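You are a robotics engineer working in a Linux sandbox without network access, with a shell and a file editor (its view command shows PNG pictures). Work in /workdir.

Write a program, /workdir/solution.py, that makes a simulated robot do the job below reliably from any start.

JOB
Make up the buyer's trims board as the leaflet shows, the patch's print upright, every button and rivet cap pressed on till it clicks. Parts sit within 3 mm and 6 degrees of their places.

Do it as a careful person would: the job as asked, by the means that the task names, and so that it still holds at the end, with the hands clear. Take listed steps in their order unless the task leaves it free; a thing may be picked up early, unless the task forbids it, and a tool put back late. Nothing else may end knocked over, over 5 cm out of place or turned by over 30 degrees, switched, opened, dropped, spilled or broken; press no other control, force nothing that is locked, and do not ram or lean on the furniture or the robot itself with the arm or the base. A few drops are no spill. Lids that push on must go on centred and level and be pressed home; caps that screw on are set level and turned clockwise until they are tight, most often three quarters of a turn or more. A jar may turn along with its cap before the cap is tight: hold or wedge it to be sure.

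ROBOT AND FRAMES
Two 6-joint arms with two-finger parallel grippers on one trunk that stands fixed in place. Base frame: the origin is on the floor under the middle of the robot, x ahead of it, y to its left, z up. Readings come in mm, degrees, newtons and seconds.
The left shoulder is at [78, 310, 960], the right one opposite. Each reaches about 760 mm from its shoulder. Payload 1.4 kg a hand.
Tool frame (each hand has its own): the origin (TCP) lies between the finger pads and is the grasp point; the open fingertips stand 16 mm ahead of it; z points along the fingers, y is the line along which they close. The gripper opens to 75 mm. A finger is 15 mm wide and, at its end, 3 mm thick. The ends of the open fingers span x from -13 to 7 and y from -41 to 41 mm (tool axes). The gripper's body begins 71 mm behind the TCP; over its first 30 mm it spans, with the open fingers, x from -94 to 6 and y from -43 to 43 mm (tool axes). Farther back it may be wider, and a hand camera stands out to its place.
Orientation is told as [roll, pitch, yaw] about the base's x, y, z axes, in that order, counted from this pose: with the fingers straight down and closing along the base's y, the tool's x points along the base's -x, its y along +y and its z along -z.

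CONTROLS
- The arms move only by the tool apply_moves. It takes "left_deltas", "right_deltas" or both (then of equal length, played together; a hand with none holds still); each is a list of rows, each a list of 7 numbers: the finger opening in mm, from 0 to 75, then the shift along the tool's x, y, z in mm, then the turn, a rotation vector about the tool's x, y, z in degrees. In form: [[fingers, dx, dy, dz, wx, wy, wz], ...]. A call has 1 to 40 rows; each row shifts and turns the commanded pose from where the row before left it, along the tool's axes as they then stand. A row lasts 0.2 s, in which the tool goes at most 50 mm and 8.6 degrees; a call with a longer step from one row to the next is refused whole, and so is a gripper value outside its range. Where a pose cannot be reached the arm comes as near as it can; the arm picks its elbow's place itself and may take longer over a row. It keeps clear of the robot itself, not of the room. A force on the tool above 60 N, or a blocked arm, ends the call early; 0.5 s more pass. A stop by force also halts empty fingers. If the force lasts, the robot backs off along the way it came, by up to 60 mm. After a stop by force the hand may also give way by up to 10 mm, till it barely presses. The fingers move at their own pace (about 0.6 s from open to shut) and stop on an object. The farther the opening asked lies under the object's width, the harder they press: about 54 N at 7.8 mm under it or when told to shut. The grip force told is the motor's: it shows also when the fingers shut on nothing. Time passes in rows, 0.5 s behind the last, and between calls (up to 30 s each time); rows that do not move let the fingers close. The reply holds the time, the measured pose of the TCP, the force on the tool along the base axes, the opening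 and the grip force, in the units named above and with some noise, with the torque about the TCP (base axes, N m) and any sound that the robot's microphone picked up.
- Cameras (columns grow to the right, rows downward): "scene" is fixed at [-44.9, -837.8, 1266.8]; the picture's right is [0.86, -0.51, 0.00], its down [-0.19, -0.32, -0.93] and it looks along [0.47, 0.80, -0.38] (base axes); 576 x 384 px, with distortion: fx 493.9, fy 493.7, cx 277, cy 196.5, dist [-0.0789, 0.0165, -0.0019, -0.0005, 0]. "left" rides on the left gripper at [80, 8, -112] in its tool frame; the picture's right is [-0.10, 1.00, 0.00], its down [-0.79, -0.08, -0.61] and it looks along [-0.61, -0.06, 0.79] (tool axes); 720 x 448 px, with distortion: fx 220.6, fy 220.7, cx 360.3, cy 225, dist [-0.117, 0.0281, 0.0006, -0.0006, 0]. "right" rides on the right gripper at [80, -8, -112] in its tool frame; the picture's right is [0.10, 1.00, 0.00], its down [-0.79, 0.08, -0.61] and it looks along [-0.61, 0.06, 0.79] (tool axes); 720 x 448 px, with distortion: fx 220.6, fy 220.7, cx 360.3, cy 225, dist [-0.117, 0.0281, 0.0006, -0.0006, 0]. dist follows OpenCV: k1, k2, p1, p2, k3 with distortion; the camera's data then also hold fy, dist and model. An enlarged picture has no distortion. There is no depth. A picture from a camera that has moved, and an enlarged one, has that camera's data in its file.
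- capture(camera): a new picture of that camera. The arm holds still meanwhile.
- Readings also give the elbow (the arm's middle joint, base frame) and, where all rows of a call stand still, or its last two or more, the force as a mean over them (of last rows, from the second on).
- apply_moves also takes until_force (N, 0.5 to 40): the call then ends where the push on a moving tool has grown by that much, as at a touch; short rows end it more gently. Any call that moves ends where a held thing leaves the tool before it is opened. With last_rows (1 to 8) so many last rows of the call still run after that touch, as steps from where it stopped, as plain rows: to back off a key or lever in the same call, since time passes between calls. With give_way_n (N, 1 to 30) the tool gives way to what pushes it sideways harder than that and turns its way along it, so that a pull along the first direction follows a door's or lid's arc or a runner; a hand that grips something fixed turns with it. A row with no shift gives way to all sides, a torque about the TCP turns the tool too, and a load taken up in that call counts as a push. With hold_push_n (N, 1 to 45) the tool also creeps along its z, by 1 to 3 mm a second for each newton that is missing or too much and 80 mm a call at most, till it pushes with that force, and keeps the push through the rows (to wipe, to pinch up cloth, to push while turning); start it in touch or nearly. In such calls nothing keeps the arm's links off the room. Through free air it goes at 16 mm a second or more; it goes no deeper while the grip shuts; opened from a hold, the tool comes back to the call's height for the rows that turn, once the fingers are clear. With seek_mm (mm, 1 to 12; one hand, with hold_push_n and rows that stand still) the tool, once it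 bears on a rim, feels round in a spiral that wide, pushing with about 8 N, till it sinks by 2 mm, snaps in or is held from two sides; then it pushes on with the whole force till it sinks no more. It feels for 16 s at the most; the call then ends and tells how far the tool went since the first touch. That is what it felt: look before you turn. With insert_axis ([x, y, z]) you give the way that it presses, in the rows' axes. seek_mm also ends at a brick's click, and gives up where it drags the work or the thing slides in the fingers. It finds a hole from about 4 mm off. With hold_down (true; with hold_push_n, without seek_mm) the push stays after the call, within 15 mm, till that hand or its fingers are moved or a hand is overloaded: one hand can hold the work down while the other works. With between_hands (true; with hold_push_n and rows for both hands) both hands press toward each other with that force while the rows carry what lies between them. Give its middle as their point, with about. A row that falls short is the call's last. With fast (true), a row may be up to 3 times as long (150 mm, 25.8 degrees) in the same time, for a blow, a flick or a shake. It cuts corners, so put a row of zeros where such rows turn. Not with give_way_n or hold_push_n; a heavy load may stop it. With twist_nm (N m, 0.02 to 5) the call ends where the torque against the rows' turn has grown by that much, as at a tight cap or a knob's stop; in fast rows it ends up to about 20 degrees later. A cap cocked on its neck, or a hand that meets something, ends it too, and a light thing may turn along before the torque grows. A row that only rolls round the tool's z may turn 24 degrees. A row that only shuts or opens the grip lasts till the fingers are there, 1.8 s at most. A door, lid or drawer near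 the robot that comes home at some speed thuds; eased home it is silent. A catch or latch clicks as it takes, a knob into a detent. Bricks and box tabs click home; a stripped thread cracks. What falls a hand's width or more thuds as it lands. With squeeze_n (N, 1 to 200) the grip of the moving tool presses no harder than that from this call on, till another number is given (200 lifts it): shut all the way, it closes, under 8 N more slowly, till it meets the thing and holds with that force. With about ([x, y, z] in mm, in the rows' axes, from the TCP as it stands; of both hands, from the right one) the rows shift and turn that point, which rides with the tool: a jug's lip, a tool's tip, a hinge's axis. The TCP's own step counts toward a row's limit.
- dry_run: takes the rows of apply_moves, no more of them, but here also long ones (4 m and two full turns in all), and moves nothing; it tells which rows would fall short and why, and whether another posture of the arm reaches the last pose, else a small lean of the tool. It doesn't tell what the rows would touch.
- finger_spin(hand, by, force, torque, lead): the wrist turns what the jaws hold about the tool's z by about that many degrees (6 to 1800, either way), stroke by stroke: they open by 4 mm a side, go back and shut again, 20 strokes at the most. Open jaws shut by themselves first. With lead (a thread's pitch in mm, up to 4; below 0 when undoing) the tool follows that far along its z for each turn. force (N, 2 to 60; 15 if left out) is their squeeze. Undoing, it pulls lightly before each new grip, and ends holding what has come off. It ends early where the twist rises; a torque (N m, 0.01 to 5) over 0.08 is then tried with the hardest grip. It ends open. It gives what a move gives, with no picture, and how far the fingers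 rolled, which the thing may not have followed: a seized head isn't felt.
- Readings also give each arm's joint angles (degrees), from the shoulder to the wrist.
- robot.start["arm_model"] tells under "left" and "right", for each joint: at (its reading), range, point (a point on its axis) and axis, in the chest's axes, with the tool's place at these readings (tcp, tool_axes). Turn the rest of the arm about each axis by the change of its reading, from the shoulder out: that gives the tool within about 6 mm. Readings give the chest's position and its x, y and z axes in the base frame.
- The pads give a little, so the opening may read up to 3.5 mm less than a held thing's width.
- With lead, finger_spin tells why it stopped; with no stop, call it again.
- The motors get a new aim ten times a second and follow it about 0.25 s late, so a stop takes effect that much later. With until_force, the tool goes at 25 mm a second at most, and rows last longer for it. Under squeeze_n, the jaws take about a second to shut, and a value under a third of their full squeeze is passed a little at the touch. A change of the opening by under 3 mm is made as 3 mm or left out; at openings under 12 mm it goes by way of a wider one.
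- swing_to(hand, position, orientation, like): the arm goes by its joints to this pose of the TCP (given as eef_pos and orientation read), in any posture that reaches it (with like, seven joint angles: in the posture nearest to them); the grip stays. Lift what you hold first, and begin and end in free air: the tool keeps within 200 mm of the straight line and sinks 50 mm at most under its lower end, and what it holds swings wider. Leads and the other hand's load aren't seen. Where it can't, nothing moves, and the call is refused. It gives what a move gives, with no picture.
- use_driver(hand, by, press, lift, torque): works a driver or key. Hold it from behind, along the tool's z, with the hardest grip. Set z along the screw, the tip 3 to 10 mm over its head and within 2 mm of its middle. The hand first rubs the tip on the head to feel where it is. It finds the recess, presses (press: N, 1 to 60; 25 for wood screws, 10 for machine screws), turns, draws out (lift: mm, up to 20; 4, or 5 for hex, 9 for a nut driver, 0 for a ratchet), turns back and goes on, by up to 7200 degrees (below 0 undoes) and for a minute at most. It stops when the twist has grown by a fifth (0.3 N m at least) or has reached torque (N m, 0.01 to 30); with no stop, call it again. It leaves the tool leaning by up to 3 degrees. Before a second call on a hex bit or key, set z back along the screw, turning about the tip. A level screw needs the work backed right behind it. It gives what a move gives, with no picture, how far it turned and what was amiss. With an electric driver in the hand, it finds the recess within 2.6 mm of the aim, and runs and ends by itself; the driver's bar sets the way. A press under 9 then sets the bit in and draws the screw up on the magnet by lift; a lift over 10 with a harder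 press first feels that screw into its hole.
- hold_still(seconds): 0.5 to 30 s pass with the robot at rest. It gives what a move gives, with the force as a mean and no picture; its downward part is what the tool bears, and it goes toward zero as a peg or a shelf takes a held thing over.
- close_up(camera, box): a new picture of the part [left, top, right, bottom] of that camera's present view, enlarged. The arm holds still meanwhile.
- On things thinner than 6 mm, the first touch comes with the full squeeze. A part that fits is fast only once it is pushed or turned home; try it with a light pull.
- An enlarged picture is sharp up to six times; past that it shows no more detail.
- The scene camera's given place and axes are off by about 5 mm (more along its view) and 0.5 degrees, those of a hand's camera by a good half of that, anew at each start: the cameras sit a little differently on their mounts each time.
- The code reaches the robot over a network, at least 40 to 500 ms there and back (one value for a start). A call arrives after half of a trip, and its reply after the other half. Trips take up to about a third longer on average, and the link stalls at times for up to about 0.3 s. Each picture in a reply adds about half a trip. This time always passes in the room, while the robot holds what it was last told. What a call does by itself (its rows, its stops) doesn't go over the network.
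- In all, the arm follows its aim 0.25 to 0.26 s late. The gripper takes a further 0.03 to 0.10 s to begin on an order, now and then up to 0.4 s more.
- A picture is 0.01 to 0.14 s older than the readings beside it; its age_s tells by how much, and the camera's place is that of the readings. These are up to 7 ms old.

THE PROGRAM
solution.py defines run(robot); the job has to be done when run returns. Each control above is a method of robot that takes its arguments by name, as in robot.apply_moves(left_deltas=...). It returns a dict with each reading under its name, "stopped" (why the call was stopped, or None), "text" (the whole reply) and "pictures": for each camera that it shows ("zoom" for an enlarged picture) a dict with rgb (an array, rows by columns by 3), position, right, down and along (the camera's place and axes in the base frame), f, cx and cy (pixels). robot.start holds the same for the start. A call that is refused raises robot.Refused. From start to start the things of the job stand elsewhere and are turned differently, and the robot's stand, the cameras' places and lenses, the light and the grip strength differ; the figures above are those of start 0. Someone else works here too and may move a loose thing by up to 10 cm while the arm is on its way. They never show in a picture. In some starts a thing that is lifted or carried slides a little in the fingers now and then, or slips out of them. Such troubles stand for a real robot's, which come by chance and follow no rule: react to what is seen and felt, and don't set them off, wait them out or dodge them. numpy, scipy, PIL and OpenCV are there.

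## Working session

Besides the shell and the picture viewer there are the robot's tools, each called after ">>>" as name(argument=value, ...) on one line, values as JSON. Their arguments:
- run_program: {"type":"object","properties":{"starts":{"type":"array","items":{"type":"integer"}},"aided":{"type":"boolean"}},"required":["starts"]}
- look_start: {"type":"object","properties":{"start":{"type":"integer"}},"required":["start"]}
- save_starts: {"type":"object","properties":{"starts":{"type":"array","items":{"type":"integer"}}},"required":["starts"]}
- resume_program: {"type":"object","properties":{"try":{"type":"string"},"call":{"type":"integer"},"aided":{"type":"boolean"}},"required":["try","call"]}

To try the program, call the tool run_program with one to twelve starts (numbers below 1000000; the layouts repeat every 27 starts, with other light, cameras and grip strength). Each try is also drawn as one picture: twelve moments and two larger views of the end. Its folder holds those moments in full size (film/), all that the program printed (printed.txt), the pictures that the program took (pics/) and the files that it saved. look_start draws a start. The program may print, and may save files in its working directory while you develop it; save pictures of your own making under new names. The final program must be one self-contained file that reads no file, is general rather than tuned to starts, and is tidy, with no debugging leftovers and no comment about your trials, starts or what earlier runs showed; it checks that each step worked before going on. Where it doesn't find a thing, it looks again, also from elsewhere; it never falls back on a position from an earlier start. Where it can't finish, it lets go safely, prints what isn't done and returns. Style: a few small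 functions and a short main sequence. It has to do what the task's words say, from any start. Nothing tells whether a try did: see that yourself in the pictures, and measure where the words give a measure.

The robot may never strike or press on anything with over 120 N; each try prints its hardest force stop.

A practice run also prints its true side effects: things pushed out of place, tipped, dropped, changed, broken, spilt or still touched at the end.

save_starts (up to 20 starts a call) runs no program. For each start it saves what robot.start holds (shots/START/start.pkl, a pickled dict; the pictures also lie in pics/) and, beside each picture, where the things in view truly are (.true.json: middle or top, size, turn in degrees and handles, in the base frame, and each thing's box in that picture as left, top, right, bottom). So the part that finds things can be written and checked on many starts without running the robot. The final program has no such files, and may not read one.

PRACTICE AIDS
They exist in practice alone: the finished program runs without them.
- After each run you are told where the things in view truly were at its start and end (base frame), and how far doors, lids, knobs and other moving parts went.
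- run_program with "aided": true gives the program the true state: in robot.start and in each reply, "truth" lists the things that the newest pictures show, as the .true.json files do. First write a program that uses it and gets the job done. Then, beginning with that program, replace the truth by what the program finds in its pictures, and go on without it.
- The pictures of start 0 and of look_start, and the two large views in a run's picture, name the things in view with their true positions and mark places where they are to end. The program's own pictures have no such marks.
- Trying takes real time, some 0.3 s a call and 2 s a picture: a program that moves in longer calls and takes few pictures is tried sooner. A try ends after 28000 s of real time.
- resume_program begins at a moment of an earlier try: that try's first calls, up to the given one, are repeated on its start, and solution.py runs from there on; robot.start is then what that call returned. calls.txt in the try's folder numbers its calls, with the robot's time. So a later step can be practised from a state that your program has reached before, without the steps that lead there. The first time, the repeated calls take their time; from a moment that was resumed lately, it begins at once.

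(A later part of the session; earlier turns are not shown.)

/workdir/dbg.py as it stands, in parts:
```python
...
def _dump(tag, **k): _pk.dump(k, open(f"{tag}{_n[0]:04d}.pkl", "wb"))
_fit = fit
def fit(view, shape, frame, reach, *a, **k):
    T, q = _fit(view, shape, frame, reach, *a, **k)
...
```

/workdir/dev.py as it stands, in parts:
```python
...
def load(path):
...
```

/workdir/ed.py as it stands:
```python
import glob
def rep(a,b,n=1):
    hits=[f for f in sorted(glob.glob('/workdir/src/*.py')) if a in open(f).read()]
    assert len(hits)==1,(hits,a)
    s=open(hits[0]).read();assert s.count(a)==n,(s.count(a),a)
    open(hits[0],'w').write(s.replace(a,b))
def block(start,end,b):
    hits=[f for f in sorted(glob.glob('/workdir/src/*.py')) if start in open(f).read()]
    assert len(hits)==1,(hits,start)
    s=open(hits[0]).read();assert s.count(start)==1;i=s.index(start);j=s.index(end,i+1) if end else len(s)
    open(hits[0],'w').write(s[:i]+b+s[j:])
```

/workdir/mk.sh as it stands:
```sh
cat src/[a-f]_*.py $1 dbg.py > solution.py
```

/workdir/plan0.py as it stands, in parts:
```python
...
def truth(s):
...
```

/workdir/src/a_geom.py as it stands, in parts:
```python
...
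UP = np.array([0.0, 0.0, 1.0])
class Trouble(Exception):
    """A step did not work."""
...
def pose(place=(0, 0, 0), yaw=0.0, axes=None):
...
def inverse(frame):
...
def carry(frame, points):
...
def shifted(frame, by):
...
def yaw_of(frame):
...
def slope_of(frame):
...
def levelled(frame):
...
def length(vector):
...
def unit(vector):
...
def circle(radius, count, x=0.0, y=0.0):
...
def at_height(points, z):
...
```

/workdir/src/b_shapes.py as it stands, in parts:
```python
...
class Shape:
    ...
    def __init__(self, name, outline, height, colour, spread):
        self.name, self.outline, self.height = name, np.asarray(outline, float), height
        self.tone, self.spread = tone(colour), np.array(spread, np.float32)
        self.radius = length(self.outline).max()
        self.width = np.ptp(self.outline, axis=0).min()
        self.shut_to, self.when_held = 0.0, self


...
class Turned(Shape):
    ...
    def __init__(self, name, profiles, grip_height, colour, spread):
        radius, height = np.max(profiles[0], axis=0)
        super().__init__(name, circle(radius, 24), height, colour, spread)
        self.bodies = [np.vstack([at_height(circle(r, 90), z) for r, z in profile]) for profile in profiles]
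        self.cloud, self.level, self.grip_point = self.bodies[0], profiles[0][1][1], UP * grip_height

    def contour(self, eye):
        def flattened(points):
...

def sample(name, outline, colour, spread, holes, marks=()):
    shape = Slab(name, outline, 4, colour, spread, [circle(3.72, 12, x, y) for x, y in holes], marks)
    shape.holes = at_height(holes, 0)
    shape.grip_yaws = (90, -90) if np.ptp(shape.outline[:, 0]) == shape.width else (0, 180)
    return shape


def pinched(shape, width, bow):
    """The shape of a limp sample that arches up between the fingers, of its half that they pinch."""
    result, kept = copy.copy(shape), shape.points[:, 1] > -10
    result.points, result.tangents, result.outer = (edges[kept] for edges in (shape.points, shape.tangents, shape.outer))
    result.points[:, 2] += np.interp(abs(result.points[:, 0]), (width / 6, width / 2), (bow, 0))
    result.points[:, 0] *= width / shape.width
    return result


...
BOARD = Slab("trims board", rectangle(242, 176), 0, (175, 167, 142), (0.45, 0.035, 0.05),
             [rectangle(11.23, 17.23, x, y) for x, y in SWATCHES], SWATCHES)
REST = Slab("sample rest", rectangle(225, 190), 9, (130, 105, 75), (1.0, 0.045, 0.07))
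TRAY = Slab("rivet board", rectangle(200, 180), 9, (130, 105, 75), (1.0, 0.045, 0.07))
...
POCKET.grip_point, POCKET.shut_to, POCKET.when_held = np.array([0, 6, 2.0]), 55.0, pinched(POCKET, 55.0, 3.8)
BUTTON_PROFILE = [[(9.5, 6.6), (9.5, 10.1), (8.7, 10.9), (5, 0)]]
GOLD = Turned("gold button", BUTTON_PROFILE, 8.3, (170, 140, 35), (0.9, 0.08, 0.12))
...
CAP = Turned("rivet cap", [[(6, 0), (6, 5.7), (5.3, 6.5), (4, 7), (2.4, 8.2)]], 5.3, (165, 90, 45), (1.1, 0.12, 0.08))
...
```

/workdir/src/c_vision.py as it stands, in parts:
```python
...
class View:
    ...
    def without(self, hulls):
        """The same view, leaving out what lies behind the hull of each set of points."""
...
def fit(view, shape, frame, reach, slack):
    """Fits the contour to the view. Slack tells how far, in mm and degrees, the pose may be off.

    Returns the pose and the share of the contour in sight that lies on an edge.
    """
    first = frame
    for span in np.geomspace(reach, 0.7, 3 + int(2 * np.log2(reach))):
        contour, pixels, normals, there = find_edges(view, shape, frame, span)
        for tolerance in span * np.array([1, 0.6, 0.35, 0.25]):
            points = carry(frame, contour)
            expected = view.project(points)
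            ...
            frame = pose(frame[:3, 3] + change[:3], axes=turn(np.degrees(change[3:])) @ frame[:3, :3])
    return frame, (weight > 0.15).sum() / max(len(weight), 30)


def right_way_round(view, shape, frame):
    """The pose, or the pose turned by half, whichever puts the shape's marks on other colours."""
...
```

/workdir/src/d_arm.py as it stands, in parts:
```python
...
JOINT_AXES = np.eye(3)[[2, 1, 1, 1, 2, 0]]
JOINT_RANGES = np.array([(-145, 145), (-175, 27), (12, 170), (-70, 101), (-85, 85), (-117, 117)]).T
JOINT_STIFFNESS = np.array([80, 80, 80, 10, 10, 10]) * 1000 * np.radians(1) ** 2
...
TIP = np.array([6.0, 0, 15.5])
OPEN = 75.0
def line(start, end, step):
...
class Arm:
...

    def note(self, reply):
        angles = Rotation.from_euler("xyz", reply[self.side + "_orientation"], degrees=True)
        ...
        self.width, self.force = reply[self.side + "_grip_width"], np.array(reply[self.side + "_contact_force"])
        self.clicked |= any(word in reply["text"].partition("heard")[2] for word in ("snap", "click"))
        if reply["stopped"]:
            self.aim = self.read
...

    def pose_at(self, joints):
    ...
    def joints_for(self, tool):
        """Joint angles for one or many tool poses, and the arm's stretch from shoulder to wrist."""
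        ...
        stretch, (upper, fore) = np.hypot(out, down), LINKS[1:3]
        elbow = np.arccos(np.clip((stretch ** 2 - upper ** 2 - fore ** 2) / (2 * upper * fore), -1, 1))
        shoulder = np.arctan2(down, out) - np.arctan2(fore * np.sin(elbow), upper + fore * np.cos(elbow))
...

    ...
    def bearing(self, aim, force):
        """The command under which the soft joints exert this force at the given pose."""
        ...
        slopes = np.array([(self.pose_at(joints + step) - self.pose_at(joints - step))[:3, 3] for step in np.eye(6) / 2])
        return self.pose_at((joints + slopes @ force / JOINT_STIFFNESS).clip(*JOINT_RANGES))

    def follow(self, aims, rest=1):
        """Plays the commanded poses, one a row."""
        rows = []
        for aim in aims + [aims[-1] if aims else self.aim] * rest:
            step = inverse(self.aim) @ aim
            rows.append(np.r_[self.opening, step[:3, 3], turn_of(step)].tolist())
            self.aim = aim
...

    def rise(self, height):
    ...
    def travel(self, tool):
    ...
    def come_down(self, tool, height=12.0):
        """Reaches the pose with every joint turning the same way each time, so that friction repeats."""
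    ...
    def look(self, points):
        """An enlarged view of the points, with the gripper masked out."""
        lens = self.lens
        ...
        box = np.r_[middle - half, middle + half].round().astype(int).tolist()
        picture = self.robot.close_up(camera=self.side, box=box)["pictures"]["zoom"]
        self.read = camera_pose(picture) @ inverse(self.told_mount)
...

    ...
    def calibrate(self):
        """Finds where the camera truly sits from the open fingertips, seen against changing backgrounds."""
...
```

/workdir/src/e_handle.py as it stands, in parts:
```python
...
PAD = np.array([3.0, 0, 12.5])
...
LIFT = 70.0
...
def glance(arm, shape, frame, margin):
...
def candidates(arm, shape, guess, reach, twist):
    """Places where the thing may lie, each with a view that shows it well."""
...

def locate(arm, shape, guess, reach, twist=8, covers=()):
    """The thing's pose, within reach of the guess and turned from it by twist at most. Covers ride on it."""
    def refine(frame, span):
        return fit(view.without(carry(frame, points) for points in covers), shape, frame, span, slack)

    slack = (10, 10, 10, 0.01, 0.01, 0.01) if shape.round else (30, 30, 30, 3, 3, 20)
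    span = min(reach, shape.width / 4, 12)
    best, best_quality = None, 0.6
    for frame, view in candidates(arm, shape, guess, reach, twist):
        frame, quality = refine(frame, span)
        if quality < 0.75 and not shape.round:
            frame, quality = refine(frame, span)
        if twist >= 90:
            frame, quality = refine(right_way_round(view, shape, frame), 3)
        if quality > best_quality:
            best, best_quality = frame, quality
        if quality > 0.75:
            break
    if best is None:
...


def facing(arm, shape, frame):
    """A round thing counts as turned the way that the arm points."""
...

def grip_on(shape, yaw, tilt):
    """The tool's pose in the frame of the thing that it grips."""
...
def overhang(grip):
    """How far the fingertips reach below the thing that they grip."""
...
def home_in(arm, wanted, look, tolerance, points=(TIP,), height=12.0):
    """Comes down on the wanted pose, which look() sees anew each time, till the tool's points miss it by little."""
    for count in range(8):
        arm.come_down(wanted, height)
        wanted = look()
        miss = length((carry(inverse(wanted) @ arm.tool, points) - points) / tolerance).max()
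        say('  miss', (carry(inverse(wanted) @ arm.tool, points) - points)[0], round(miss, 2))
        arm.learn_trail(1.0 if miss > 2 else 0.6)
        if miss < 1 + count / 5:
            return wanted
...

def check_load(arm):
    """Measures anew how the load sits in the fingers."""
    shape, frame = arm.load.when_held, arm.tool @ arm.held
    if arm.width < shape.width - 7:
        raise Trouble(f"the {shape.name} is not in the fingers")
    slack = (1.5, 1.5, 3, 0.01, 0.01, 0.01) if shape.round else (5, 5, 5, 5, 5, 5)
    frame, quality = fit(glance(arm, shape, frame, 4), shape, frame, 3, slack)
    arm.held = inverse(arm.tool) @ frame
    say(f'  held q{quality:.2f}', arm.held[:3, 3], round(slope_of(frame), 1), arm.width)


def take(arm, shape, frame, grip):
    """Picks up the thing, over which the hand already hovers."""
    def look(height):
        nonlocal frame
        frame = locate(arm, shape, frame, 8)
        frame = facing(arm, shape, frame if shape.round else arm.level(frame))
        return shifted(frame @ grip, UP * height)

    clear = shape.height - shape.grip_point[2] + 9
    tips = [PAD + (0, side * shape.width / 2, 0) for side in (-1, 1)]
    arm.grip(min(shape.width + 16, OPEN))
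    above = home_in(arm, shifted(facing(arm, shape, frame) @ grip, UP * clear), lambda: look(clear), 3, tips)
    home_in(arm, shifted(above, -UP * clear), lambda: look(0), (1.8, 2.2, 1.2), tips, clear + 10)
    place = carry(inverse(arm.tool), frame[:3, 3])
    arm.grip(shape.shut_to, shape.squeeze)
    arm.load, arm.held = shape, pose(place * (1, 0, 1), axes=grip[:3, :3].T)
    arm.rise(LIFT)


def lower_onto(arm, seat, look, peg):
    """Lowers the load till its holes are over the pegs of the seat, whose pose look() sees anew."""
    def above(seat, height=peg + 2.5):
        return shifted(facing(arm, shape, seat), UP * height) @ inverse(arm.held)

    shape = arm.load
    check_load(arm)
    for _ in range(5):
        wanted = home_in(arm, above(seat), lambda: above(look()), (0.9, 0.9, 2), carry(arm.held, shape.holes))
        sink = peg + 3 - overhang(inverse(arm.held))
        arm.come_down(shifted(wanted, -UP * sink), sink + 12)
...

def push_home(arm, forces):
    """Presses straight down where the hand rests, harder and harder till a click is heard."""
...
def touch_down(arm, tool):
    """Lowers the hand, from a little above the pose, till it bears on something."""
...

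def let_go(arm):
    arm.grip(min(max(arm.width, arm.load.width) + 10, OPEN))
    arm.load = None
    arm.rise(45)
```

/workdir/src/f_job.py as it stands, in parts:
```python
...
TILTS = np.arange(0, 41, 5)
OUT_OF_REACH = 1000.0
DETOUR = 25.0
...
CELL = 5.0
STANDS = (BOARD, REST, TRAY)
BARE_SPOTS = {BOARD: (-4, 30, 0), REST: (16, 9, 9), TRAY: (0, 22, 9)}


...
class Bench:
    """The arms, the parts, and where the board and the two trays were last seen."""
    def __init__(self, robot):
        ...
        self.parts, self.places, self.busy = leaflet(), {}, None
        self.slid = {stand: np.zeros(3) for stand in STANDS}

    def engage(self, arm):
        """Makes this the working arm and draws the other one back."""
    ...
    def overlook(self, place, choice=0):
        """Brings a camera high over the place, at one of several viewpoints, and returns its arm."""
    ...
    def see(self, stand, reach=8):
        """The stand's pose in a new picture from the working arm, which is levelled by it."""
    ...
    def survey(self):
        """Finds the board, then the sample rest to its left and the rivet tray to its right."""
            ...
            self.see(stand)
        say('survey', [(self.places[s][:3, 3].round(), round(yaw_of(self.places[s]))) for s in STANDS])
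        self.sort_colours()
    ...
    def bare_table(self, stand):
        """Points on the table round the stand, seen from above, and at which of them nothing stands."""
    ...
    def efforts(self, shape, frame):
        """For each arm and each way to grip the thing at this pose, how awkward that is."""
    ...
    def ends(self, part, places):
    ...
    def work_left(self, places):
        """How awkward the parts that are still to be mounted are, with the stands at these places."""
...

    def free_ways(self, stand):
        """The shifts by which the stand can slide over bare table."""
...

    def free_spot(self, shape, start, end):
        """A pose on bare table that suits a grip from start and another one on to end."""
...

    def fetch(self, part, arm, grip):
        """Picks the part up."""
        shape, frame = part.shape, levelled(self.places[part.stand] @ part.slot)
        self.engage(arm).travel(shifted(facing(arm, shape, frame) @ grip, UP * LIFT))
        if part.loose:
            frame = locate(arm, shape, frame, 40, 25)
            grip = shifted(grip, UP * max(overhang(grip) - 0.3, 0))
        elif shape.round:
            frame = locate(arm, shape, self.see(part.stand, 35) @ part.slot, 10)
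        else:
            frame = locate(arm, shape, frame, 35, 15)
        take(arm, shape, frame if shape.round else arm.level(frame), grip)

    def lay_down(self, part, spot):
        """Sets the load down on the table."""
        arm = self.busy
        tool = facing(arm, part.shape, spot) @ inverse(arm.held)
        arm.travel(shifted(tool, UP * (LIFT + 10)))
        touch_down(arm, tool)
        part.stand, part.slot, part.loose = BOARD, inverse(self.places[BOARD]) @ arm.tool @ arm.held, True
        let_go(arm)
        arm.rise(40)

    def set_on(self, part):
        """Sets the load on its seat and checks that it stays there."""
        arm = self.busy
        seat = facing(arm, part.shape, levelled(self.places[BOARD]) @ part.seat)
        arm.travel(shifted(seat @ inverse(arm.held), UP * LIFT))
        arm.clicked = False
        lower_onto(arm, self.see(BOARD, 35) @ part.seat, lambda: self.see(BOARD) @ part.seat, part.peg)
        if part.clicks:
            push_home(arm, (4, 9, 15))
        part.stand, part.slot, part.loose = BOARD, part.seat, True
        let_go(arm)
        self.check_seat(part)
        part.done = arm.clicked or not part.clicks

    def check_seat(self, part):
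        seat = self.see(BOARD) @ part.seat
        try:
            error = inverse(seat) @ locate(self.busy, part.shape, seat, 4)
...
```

View /tmp/a.png

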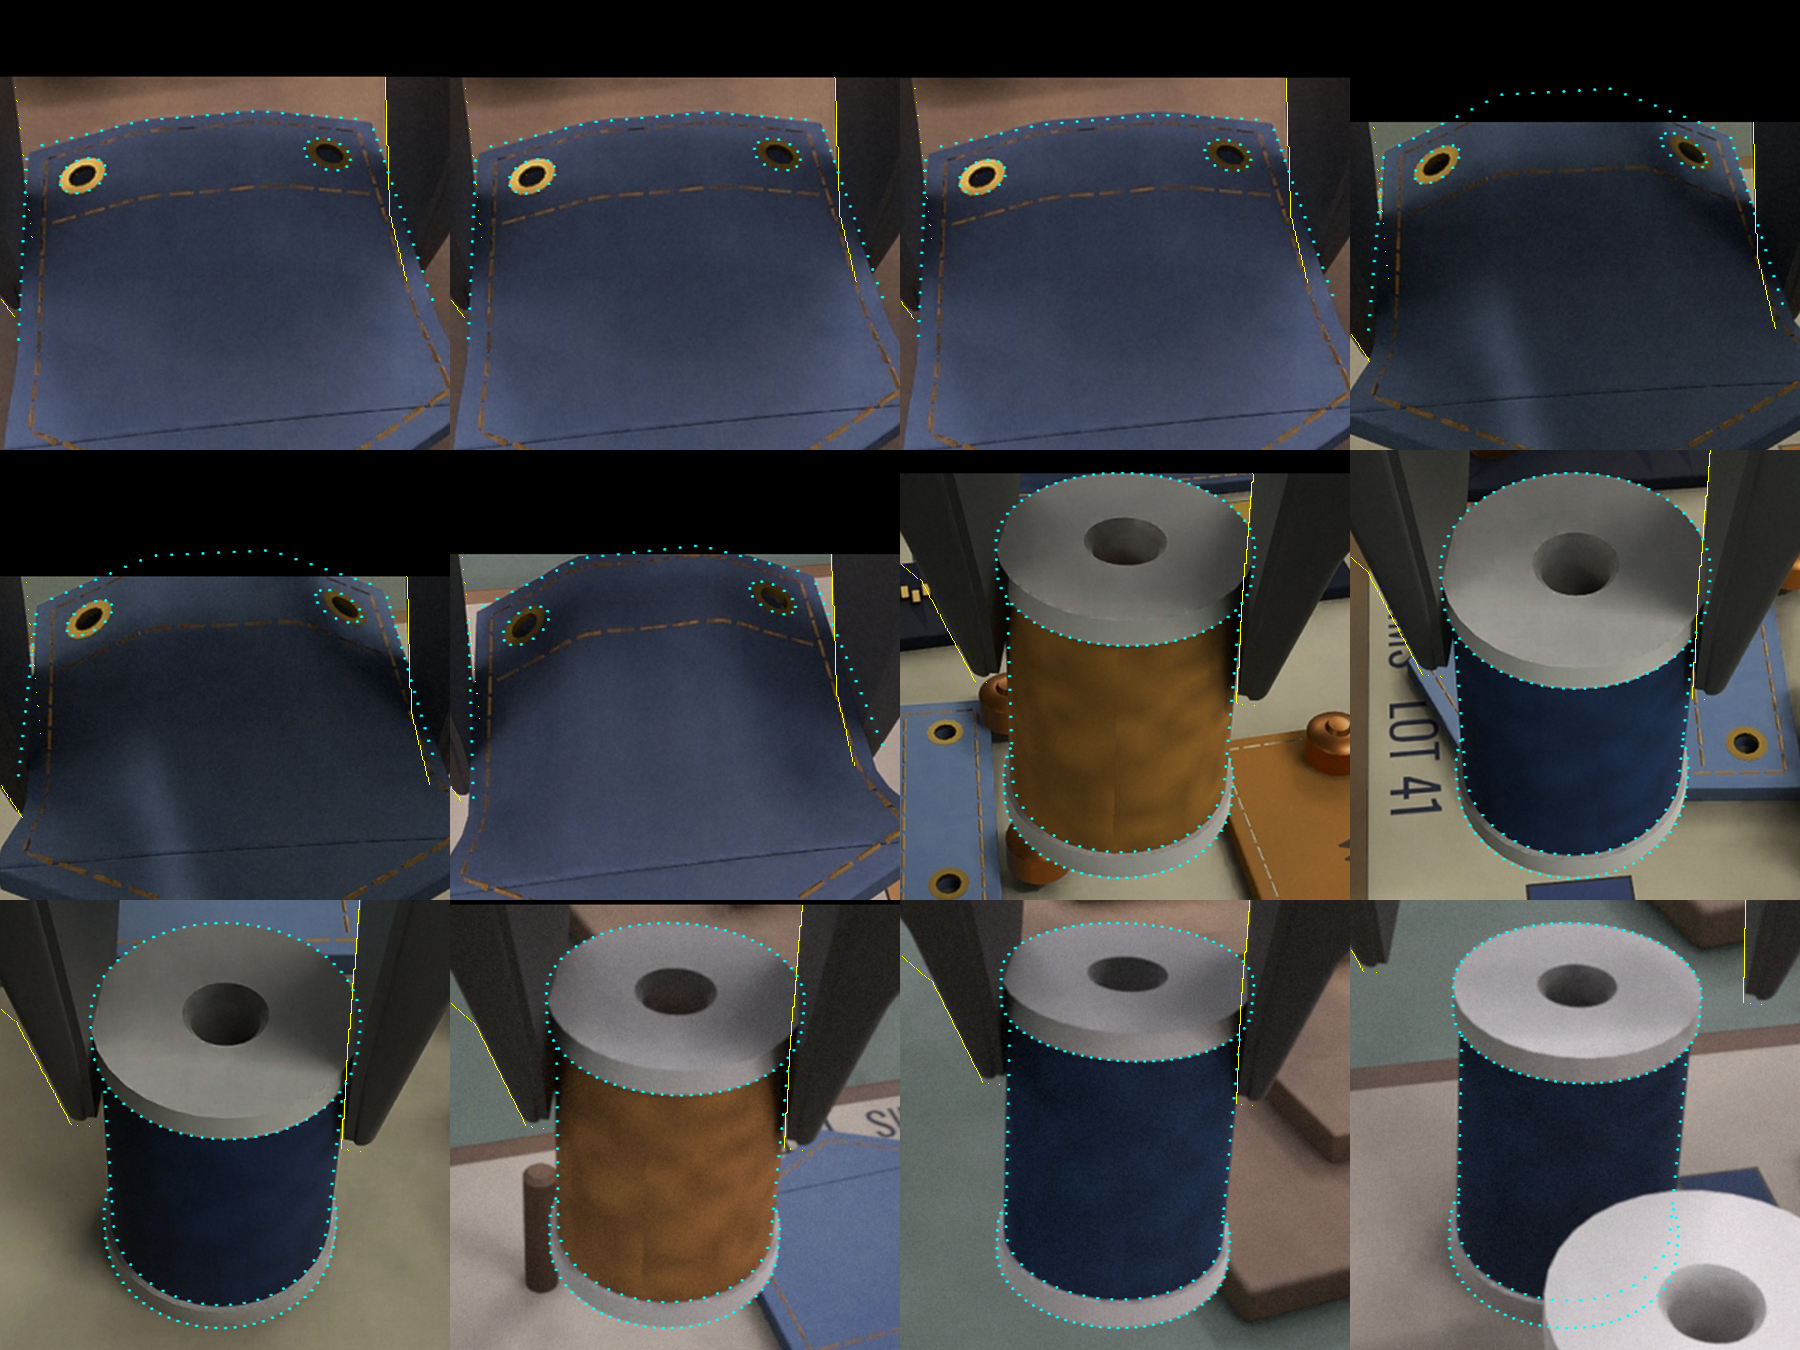

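```bash
cd /workdir && python3 - <<'E'
from ed import *
# ---- arm
rep("(12, 170)","(0, 170)")
rep("/ (2 * upper * fore), -1, 1))","/ (2 * upper * fore), -1, 0.98))")
rep("return self.pose_at((joints + slopes @ force / JOINT_STIFFNESS).clip(*JOINT_RANGES))","return self.pose_at(joints + slopes @ force / JOINT_STIFFNESS)")
rep('''        """Plays the commanded poses, one a row."""''','''        """Plays the commanded poses, one a row, as far as the joints allow."""''')
rep('''            step = inverse(self.aim) @ aim
''','''            aim = self.pose_at(self.joints_for(aim)[0].clip(*JOINT_RANGES))
            step = inverse(self.aim) @ aim
''')
rep('''        self.clicked |= any(word in reply["text"].partition("heard")[2] for word in ("snap", "click"))
''','''        self.listen(reply)
''')
rep('''    def note(self, reply):''','''    def listen(self, reply):
        self.clicked |= any(word in reply["text"].partition("heard")[2] for word in ("snap", "click"))
        return reply

    def note(self, reply):''')
rep('''self.robot.close_up(camera=self.side, box=box)["pictures"]''','''self.listen(self.robot.close_up(camera=self.side, box=box))["pictures"]''')
# ---- vision
rep('''    first = frame
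    for span''','''    first, count = frame, 30
    for span''')
rep('''        for tolerance in span''','''        count = max(count, 0.7 * len(contour))
        for tolerance in span''')
rep('''    return frame, (weight > 0.15).sum() / max(len(weight), 30)
''','''    return frame, (weight > 0.15).sum() / max(len(weight), count)


def best_fit(view, shape, frame, reach, slack, covers=()):
    """Fits again and more widely till nearly all of the contour lies on edges. Covers ride on the shape."""
    best = frame, -1
    for span in np.minimum(reach * np.array([1, 1.7, 3, 1]), 14):
        start = frame if shape.round and span > reach else best[0]
        trial = fit(view.without(carry(start, points) for points in covers), shape, start, span, slack)
        if trial[1] > best[1] + 0.02:
            best = trial
        if best[1] > 0.87:
            break
    return best
''')
# ---- shapes
rep('''        self.shut_to, self.when_held = 0.0, self
''','''        self.shut_to, self.when_held, self.tilt_slack = 0.0, self, 5.0
''')
rep('''UP * grip_height
''','''UP * grip_height
        self.tilt_slack = 5.0 if len(profiles) > 1 else 0.01
''')
rep('''    result.points[:, 0] *= width / shape.width
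''','''    result.points[:, 0] *= width / shape.width
    result.tilt_slack = 0.3
''')
rep('''def sample(name''','''class Handle:
    """Something firm on a stand, by which the fingers can slide it."""
    round, squeeze, shut_to = False, 40, 0.0

    def __init__(self, grip_point, width, grip_yaws):
        self.grip_point, self.width, self.grip_yaws = np.array(grip_point, float), width, grip_yaws
        self.height = grip_point[2] + 4


def sample(name''')
rep('''BUTTON_PROFILE = ''','''PIN, CAPPED_PIN = (Handle((3, -6, height), 12, range(0, 360, 15)) for height in (5.5, 9.3))
BLOCK = Handle((62.5, -39, 15), 31, (90, -90))
BUTTON_PROFILE = ''')
# ---- handling
block('def locate(','def facing(','''def locate(arm, shape, guess, reach, twist=8, covers=()):
    """The thing's pose, looked for within reach of the guess and turned from it by twist at most."""
    slack = (10, 10, 10, 0.01, 0.01, 0.01) if shape.round else (30, 30, 30, 4, 4, 20)
    best, best_quality = None, 0.6
    for frame, view in candidates(arm, shape, guess, reach, twist):
        frame, quality = best_fit(view, shape, frame, min(reach, shape.width / 4, 12), slack, covers)
        if twist >= 90:
            frame, quality = best_fit(view, shape, right_way_round(view, shape, frame), 3, slack, covers)
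        if quality > best_quality:
            best, best_quality = frame, quality
        if quality > 0.75:
            break
    if best is None:
        raise Trouble(f"the {shape.name} is not where it was expected")
    return best


''')
rep('''    for count in range(8):
        arm.come_down(wanted, height)
''','''    for count in range(8):
        if length((wanted - arm.tool)[:2, 3]) > 20 and count:
            arm.rise(LIFT - 15)
            arm.travel(shifted(wanted, UP * (LIFT - 15)))
            wanted = look()
        arm.come_down(wanted, height)
''')
block('def check_load(','def push_home(','''def check_load(arm):
    """Measures anew how the load sits in the fingers."""
    shape, frame = arm.load.when_held, arm.tool @ arm.held
    slack = (3, 3, 3, shape.tilt_slack, shape.tilt_slack, 0.01 if shape.round else 5)
    frame, quality = best_fit(glance(arm, shape, frame, 6), shape, frame, 3, slack)
    say(f'  held q{quality:.2f}', (inverse(arm.held) @ inverse(arm.tool) @ frame)[:3, 3], round(slope_of(frame), 1), arm.width)
    if quality < 0.5 or arm.width < shape.width - 7:
        raise Trouble(f"the {shape.name} does not sit well in the fingers")
    arm.held = inverse(arm.tool) @ frame


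def close_on(arm, shape, frame, grip, look):
    """Grips the thing, over which the hand already hovers. look(frame) sees its pose anew."""
    def wanted(height):
        nonlocal frame
        frame = facing(arm, shape, look(frame))
        return shifted(frame @ grip, UP * height)

    clear = shape.height - shape.grip_point[2] + 9
    tips = [PAD + (0, side * shape.width / 2, 0) for side in (-1, 1)]
    arm.grip(min(shape.width + 16, OPEN))
    above = home_in(arm, shifted(facing(arm, shape, frame) @ grip, UP * clear), lambda: wanted(clear), 3, tips)
    home_in(arm, shifted(above, -UP * clear), lambda: wanted(0), (1.8, 2.2, 1.2), tips, clear + 10)
    before = arm.read
    arm.rise(3)
    if shape.shut_to:
        arm.grip(shape.shut_to + 4, shape.squeeze)
    arm.grip(shape.shut_to, shape.squeeze)
    say('  gripped', (arm.read - before)[:3, 3], arm.width)
    return frame


def take(arm, shape, frame, grip):
    frame = close_on(arm, shape, frame, grip, lambda guess: locate(arm, shape, guess, 8))
    place = carry(inverse(arm.tool), frame[:3, 3])
    arm.load, arm.held = shape, pose(place * (1, 0, 1), axes=grip[:3, :3].T)
    arm.rise(LIFT)


def lower_onto(arm, seat, look, peg):
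    """Lowers the load till its holes are over the pegs of the seat, whose pose look() sees anew.

    The camera judges distance worst, so further tries aim a little nearer and farther.
    """
    def above(seat):
        return shifted(facing(arm, shape, seat), UP * (peg + 2.5) + ahead * nudge) @ inverse(arm.held)

    shape, ahead = arm.load, unit(np.cross(arm.tool[:3, 1], UP))
    check_load(arm)
    for nudge in (0, 0, 1.2, -1.2):
        wanted = home_in(arm, above(seat), lambda: above(look()), (0.9, 0.9, 2), carry(arm.held, shape.holes))
        sink = peg + 3 - overhang(inverse(arm.held))
        arm.come_down(shifted(wanted, -UP * sink), sink + 12)
        seat = look()
        check_load(arm)
        miss = carry(inverse(seat) @ arm.tool @ arm.held, shape.holes) - shape.holes
        say('  lowered', miss[sorted({0, len(miss) - 1})].ravel(), arm.force[2], arm.clicked or '')
        if arm.clicked or miss[:, 2].max() < peg - 1.8 and length(miss[:, :2]).max() < 2.2:
            return
    raise Trouble(f"the {shape.name} does not go over its pins")


''')
block('def let_go(',None,'''def let_go(arm):
    width, arm.load = max(arm.width, arm.load.width), None
    arm.grip(width + 3)
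    arm.grip(min(width + 10, OPEN))
    arm.rise(45)
''')
# ---- job
rep('''STANDS = (BOARD, REST, TRAY)
BARE_SPOTS = {BOARD: (-4, 30, 0), REST: (16, 9, 9), TRAY: (0, 22, 9)}
''','')
rep("{stand: np.zeros(3) for stand in STANDS}","{BOARD: np.zeros(3), REST: np.zeros(3)}")
rep("for s in STANDS])","for s in self.places])")
block('    def free_ways(','    def free_spot(','''    def easiest(self, shape, efforts):
        arm, way = np.unravel_index(efforts.argmin(), efforts.shape)
        say('  grip', self.arms[arm].side, 'yaw', shape.grip_yaws[way // len(TILTS)], 'tilt', TILTS[way % len(TILTS)], round(efforts.min(), 1))
        if efforts.min() >= OUT_OF_REACH:
            raise Trouble("neither arm reaches there")
        return self.engage(self.arms[arm]), grips(shape)[way]

    def handle(self, stand):
        """What the stand is slid by: the board's middle pin, or the block on which the pocket lay."""
        pocket = self.parts[0]
        if stand is BOARD:
            return CAPPED_PIN if pocket.stand is BOARD and pocket.done else PIN
        return None if pocket.stand is REST else BLOCK

    def slide_efforts(self, stand, way):
        return sum(self.efforts(self.handle(stand), shifted(self.places[stand], part * way)) for part in (0, 1))

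    def free_ways(self, stand, margin):
        """The shifts by which an arm can slide the stand over bare table."""
        points, bare, gap = self.bare_table(stand)
        obstacles = cv2.morphologyEx(np.float32(~bare & (gap > 22)), cv2.MORPH_OPEN, np.ones((5, 5)))
        blocked = cv2.filter2D(obstacles, -1, np.float32(gap < margin)) > 6
        middle = np.array(gap.shape) // 2
        ways = [points[tuple(cell)] - points[tuple(middle)] for cell in np.argwhere(~blocked[::4, ::4]) * 4
                if length(cell - middle) * CELL < 230 and not blocked[tuple(np.int32(np.linspace(middle, cell, 20)).T)].any()]
        return [np.zeros(3)] + [way for way in ways if self.slide_efforts(stand, way).min() < OUT_OF_REACH]

    def draw_near(self, stand):
        """Slides the stand to where the arms reach its parts, if that is worth it."""
        def work(way):
            return self.work_left({**self.places, stand: shifted(self.places[stand], way)}) + length(way) / 3

        worth = work(np.zeros(3)) - 2 * DETOUR
        if self.handle(stand) and worth > 0 and min(map(work, at_height([*circle(60, 8), *circle(140, 8)], 0))) < worth:
            say('===== work', stand.name, round(worth + 2 * DETOUR))
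            self.slide(stand, min(self.free_ways(stand, 20), key=work))

    def put_back(self, stand):
        if length(self.slid[stand]) > 25:
            say('===== put back', stand.name, self.slid[stand])
            self.slide(stand, min(self.free_ways(stand, 2), key=lambda way: length(way + self.slid[stand])))

    def slide(self, stand, way):
        """Slides the stand by its handle, as far as it follows."""
        say('  way', way)
        if not way.any():
            return
        handle = self.handle(stand)
        arm, grip = self.easiest(handle, self.slide_efforts(stand, way))
        arm.travel(shifted(levelled(self.places[stand]) @ grip, UP * LIFT))
        start = close_on(arm, handle, self.see(stand, 35), grip, lambda _: self.see(stand))[:3, 3]
        earlier = self.slid[stand]
        for step in line(arm.aim, shifted(arm.aim, way + 40 * unit(way)), 15):
            pad = carry(arm.tool, PAD)
            arm.follow(line(arm.aim, arm.bearing(step, -UP * 5), 5))
            self.places[stand] = shifted(self.places[stand], carry(arm.tool, PAD) - pad)
            slip = carry(arm.tool, PAD) - carry(self.see(stand, 35), handle.grip_point)
            moved = (self.places[stand][:3, 3] - start) * (1, 1, 0)
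            self.slid[stand] = earlier + moved
            say('  slide', slip, moved, round(yaw_of(self.places[stand])), arm.force)
            if length(slip) > 10 or moved @ unit(way) > length(way) - 3:
                break
        say('  slid', moved, slip, round(yaw_of(self.places[stand])), arm.force)
        arm.follow(line(arm.aim, arm.read, 5))
        arm.grip(handle.width + 14)
        arm.rise(LIFT)
        self.see(stand, 35)

''')
block('    def fetch(',None,'''    def fetch(self, part, arm, grip):
        """Picks the part up."""
        shape, frame = part.shape, self.places[part.stand] @ part.slot
        arm.travel(shifted(facing(arm, shape, frame) @ grip, UP * LIFT))
        arm.grip(OPEN)
        if part.loose:
            frame = locate(arm, shape, frame, 40, 25)
            grip = shifted(grip, UP * max(overhang(grip) - 0.3, 0))
        elif shape.round:
            frame = locate(arm, shape, self.see(part.stand, 35) @ part.slot, 10)
        else:
            frame = locate(arm, shape, frame, 35, 15)
        take(arm, shape, frame, grip)

    def lay_down(self, part, spot):
        """Sets the load down on the table."""
        arm = self.busy
        tool = facing(arm, part.shape, spot) @ inverse(arm.held)
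        arm.travel(shifted(tool, UP * (LIFT + 10)))
        touch_down(arm, tool)
        part.stand, part.slot, part.loose = BOARD, inverse(self.places[BOARD]) @ arm.tool @ arm.held, True
        let_go(arm)
        arm.rise(40)

    def set_on(self, part):
        """Sets the load on its seat and checks that it stays there."""
        arm = self.busy
        seat = facing(arm, part.shape, levelled(self.places[BOARD]) @ part.seat)
        arm.travel(shifted(seat @ inverse(arm.held), UP * LIFT))
        arm.clicked = False
        lower_onto(arm, self.see(BOARD, 35) @ part.seat, lambda: self.see(BOARD) @ part.seat, part.peg)
        if part.clicks:
            push_home(arm, (4, 9, 15))
        part.stand, part.slot, part.loose = BOARD, part.seat, True
        let_go(arm)
        self.check_seat(part)

    def check_seat(self, part):
        """Sees whether the part is on its pegs, and whether it is home."""
        arm, shape = self.busy, part.shape
        board = self.see(BOARD)
        part.seated = False
        part.slot = inverse(board) @ locate(arm, shape, board @ part.seat, 4)
        miss = carry(inverse(part.seat) @ part.slot, shape.holes) - shape.holes
        say('  seat', miss[sorted({0, len(miss) - 1})].ravel(), arm.clicked or '')
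        part.seated = length(miss[:, :2]).max() < (3.5 if shape.round else 2.5)
        part.done = part.seated and (arm.clicked if part.clicks else miss[:, 2].max() < 2)
        arm.rise(LIFT - 45)

    def press(self, part):
        """Presses a part that sits on its pegs home with the shut fingertips, at or beside its highest hole."""
        shape = part.shape
        heights = carry(inverse(part.seat) @ part.slot, shape.holes)[:, 2]
        hole = shape.holes[heights.argmax()]
        top = pose(carry(part.seat, hole + 15 * unit(shape.holes.mean(0) - hole) + UP * shape.height))
        arm, grip = self.easiest(CAP, self.efforts(CAP, self.places[BOARD] @ top) + (TILTS == 0))
        tool = facing(arm, CAP, self.places[BOARD] @ top) @ grip
        height = heights.max() + (4 if shape.round else 7)

        def above(board):
            return pose((board @ top)[:3, 3] + UP * height - tool[:3, :3] @ TIP, axes=tool[:3, :3])

        arm.travel(shifted(tool, UP * LIFT))
        arm.grip(0, 20)
        arm.clicked = False
        wanted = home_in(arm, above(self.see(BOARD, 35)), lambda: above(self.see(BOARD)), (1.2, 1.2, 3))
        arm.come_down(shifted(wanted, -UP * (height + 2)), height + 14)
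        push_home(arm, (5, 10, 16, 24, 33, 44) if part.clicks else (4,))
        arm.rise(45)
        self.check_seat(part)

    def move(self, part):
        """Carries the part to its seat or, if no one grip serves for that, to a free spot on the way."""
        start, end = self.ends(part, self.places)
        spot = None
        if (start + end).min() > start.min() + end.min() + DETOUR:
            spot = self.free_spot(part.shape, start, end)
            end = self.efforts(part.shape, spot) * 3
        self.fetch(part, *self.easiest(part.shape, start + end))
        if spot is None:
            self.set_on(part)
        else:
            self.lay_down(part, spot)

    def recover(self, part):
        arm = self.busy
        arm.rise(50)
        if arm.load:
            try:
                check_load(arm)
            except Trouble:
                say('  LOST')
                glance(arm, BOARD, arm.tool, 300)
                let_go(arm)
                part.given_up = True
        self.overlook(self.places[BOARD][:3, 3])
        self.see(BOARD, 35)
        glance(self.busy, BOARD, self.places[BOARD], 300)

    def mount(self, part):
        say('=====', part.shape.name, part.seat[:2, 3])
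        part.given_up = False
        for _ in range(6):
            try:
                if self.busy.load:
                    self.set_on(part)
                elif part.seated:
                    self.press(part)
                else:
                    for stand in self.slid:
                        self.draw_near(stand)
                    self.move(part)
            except Trouble as trouble:
                say('TROUBLE', trouble)
                self.recover(part)
            if part.done or part.given_up:
                return
        if self.busy.load:
            let_go(self.busy)


@functools.cache
def grips(shape):
    return np.array([grip_on(shape, yaw, tilt) for yaw in shape.grip_yaws for tilt in TILTS])


def run(robot):
    bench = Bench(robot)
    for arm in bench.arms:
        bench.engage(arm).calibrate()
    bench.survey()
    for part in bench.parts:
        bench.mount(part)
    for stand in (REST, BOARD):
        bench.put_back(stand)
    bench.engage(None)
    print("not done:", [part.shape.name for part in bench.parts if not part.done])
''')
s=open('dbg.py').read()
s=s.replace('_fit = fit\ndef fit(','_fit = best_fit\ndef best_fit(')
open('dbg.py','w').write(s)
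E
sh mk.sh && cat > plan1.py <<'E'
import pickle,sys,time,io,contextlib,glob
with contextlib.redirect_stdout(io.StringIO()): import plan0
exec(''.join(open(f).read() for f in sorted(glob.glob('src/[a-f]_*.py'))))
say=lambda *a:None
import inspect
print(inspect.getsource(plan0.truth)) if len(sys.argv)>1 else None
E
python3 plan1.py 1; sed -n 1,30p plan0.py | cut -c1-200
```

```text
def truth(s):
    by=layout(s);b=by['trims board'][0];z=b['centre'][2]-19
    yaw=lambda t:[v for k,v in t.items() if 'turn' in k or 'yaw' in k][0]
    B=pose((*b['centre'][:2],z+11.5),yaw(b));f=by['zip sample'][0]
    Rs=pose((*f['centre'][:2],z),yaw(f))@pose((19,0,0))
    sp=by['sample spool'];Y=pose((*np.mean([t['centre'][:2] for t in sp],0),z),yaw(sp[0]))@pose((0,-50,0))
    return B,Rs,Y,by

from v import *
exec(open('/workdir/src/d_arm.py').read())
from reach import layout
class R: start=pickle.load(open('/workdir/shots/0/start.pkl','rb'))
L,Rt=Arm(R,'left'),Arm(R,'right')
def truth(s):
    by=layout(s);b=by['trims board'][0];z=b['centre'][2]-19
    yaw=lambda t:[v for k,v in t.items() if 'turn' in k or 'yaw' in k][0]
    B=pose((*b['centre'][:2],z+11.5),yaw(b));f=by['zip sample'][0]
    Rs=pose((*f['centre'][:2],z),yaw(f))@pose((19,0,0))
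    sp=by['sample spool'];Y=pose((*np.mean([t['centre'][:2] for t in sp],0),z),yaw(sp[0]))@pose((0,-50,0))
    return B,Rs,Y,by
if __name__=='__main__':
  PAD=np.array([3,0,12.5]);T=np.arange(0,41,5)
  def tools(F,g): return np.array([pose(F[:3,3]-hand_axes(yaw_of(F)+g,t)@PAD,axes=hand_axes(yaw_of(F)+g,t)) for t in T])
  def ok(a,F,g): X=tools(F,g);return np.minimum(a.leeway(X),a.leeway(pose(UP*50)@X)+8)>15
  S=[('fly',(-83,0),(-94,6),90),('zip',(-19,0),(-40,6),90),('pat',(62,53),(55,55),0),('poc',(62,-36),(22,-24),90)]
  for s in range(27):
    B,Rs,Y,by=truth(s);o=f'{s:2d} B{B[:2,3].astype(int)} {yaw_of(B):4.0f} R{Rs[:2,3].astype(int)} {yaw_of(Rs):4.0f} Y{Y[:2,3].astype(int)}'
    for n,a,b,g in S:
        p=[ok(L,Rs@pose((*a,19)),g+k) for k in(0,180)];q=[ok(L,B@pose((*b,2)),g+k) for k in(0,180)];r=[ok(Rt,B@pose((*b,2)),g+k) for k in(0,180)]
        d=(p[0]&q[0])|(p[1]&q[1])
        o+=' '+(f'{T[d][0]:3d}' if d.any() else ('P' if not np.any(p) else '-')+('Q' if not np.any(q) else '-')+('r' if np.any(r) else '-'))
    pins=[(-94,60),(-94,-48),(-40,73),(-40,-61),(26,55),(83,55),(92,-6),(92,-54)]
    rr=length(carry(B,at_height(pins,0))[:,:2]-Rt.base[:2]);ry=length(carry(Y,at_height([(-75,-60),(75,-60),(-75,50),(75,50)],0))[:,:2]-Rt.base[:2])
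    print(o,' pins r %d-%d'%(rr.min(),rr.max()),'tray %d-%d'%(ry.min(),ry.max()))
```

```bash
cd /workdir && cat > plan1.py <<'E'
import pickle,sys,time,glob,plan0
exec(''.join(open(f).read() for f in sorted(glob.glob('src/[a-f]_*.py'))))
say=lambda *a:None
for s in range(27):
    b=Bench(plan0.R);B,Rs,Y,_=plan0.truth(s);b.places={BOARD:B,REST:Rs,TRAY:Y};o=[f'{s:2d}']
    b.free_ways=lambda st,m:[np.zeros(3)]+[w for x in range(0,221,20) for y in (-20,0,20) for w in [np.array([-x,y,0.])] if b.places[st][0,3]-x>350 and b.slide_efforts(st,w).min()<1000]
    def slide(st,w):
        if w.any(): o.append(f'<{st.name[0]}{w[:2].astype(int)}t{TILTS[b.slide_efforts(st,w).argmin()%9]}>');b.places[st]=shifted(b.places[st],w)
        else: o.append('<>')
    b.slide=slide;t=time.time()
    for p in b.parts:
        for st in b.slid: b.draw_near(st)
        a,e=b.ends(p,b.places)
        f=lambda x:'X' if x.min()>=1000 else 'LR'[x.argmin()//x.shape[1]]+str(TILTS[x.argmin()%9])
        o.append(f(a)+'>'+f(e) if (a+e).min()>a.min()+e.min()+DETOUR else f(a+e))
        p.done=True;p.stand=BOARD
    print(*o,round(time.time()-t))
E
python3 plan1.py
```

```text
 0 <t[-180  -20]t15> L10 <s[-40   0]t10> L15 L10 L10 R30 L20 R25 R20 R25 R15 R15 R10 R15 R10 R15 R10 2
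 1 <t[-80 -20]t10> L10 <s[-60   0]t10> L10 L10 L10 R10 R15 R20 R25 R15 R25 R10 R10 R20 R20 R25 R20 2
 2 <t[-60 -20]t10> L10 L10 L10 L10 R15 R15 R20 R30 R15 R25 R15 R15 R25 R25 R25 R25 4
 3 <t[-160  -20]t25> L20 <s[-60   0]t10> L0>R10 L15 L10 R20 R15 R10 R10 R15 R10 R10 R10 R15 R15 R15 R15 2
 4 L10 L0 L10 L10 L20 L10 L30 L15 L10 L15 L25 L35 L20 L30 L15 R20 4
 5 <t[-140  -20]t15> L10 L10 L10 L10 R25 R20 R15 R15 R20 R15 R20 R25 R25 R30 R25 R35 5
 6 <t[-160  -20]t20> L10 L20 L15 L20 R10 R10 R10 R15 R10 R15 R10 R10 R10 R10 R10 R15 1
 7 <t[-180  -20]t15> L15 <s[-80   0]t10> L10 L10 L10 R30 R25 R25 R20 R25 R15 R15 R10 R20 R15 R25 R10 4
 8 L10 L35 L15 L20 L25 L20 L30 L25 R20 L35 R15 R15 R25 R25 R25 R30 4
 9 L10>R10 <s[-40   0]t10> L5 L10>R10 L10>R10 R5 R5 R5 R10 R10 R10 R10 R10 R10 R10 R15 R15 2
10 <t[-120  -20]t25> L15 <s[-80  20]t15> L0>R10 L15 L15 R25 R20 R15 R15 R20 R10 R10 R10 R10 R10 R15 R10 2
11 L15 <s[-60 -20]t15> L0 L10 L20 L25 L20 L35 L20 L20 L25 R15 R10 R25 R20 R15 R20 4
12 <t[-140   20]t20> L25 <s[-120  -20]t15> R30 L20 L15 R20 R15 R10 R10 R15 R10 R10 R10 R10 R10 R15 R10 3
13 <t[-140  -20]t5> L10 L10>L10 L10 L20 R35 R30 R25 R20 R25 R15 R15 R10 R15 R15 R20 R10 3
14 <t[-100  -20]t25> L20>R15 <s[-120   20]t20> L10 L10>R10 L15>R10 R10 R10 R10 R10 R10 R15 R10 R15 R15 R15 R20 R25 3
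15 L15 <s[-60   0]t10> L15 L15 L20 R20 L15 L30 L20 R15 L25 R15 R10 R25 R20 R20 R25 4
16 <t[-80 -20]t10> L15 <s[-60   0]t10> L10 L10 L15 R25 R20 R20 R15 R20 R15 R15 R10 R25 R20 R30 R15 2
17 L10 L10 L10 L15 L30 L15 R10>L15 L20 L15 L25 R15 R10 R25 R25 R20 R25 3
18 <t[-60 -20]t10> L10>L10 <t[  0 -20]t10> L0 L15>L10 L20>L5 R15 R10 R10 R10 R20 R10 R25 R35 R15 R20 R30 R25 5
19 L10 L10 L10 L10 R15 R25 R30 L25 R10 R30 R10 R10 R20 R15 R15 R25 3
20 L10>R15 L15 L10>R10 L10>R10 R10 R10 R10 R10 R15 R10 R20 R30 R15 R20 R30 R25 2
21 L5 L10 L10 L10 R20 R25 R30 L35 R20 R35 R15 R15 R25 R25 R30 R25 4
22 <t[-140    0]t10> L0 L0 L0 L15>L5 R25 R15 R15 R10 R30 R15 R30 R15>L10 R25 R25 R30 R25 5
23 <t[-180  -20]t15> L10 L35>L10 L15 L15 R10>L10 L25 R30 R25 R30 R20 R20 R15 R25 R20 R30 R15 4
24 L10>L15 L10 L10>L10 L10>R10 R10 R10 R10 R10 R15 R15 R25 R35 R20 R25 R35 R30 4
25 L0 L10 L5 L0 L25 L10 R15 R10 L15 R15 L30 R10>L20 R25 R30 L25 R30 4
26 L5 L10 L5 L5 <t[-60 -20]t10> R20 R15 R10 R10 L20 R10 R25 R30 R15 R20 R25 R20 4
```

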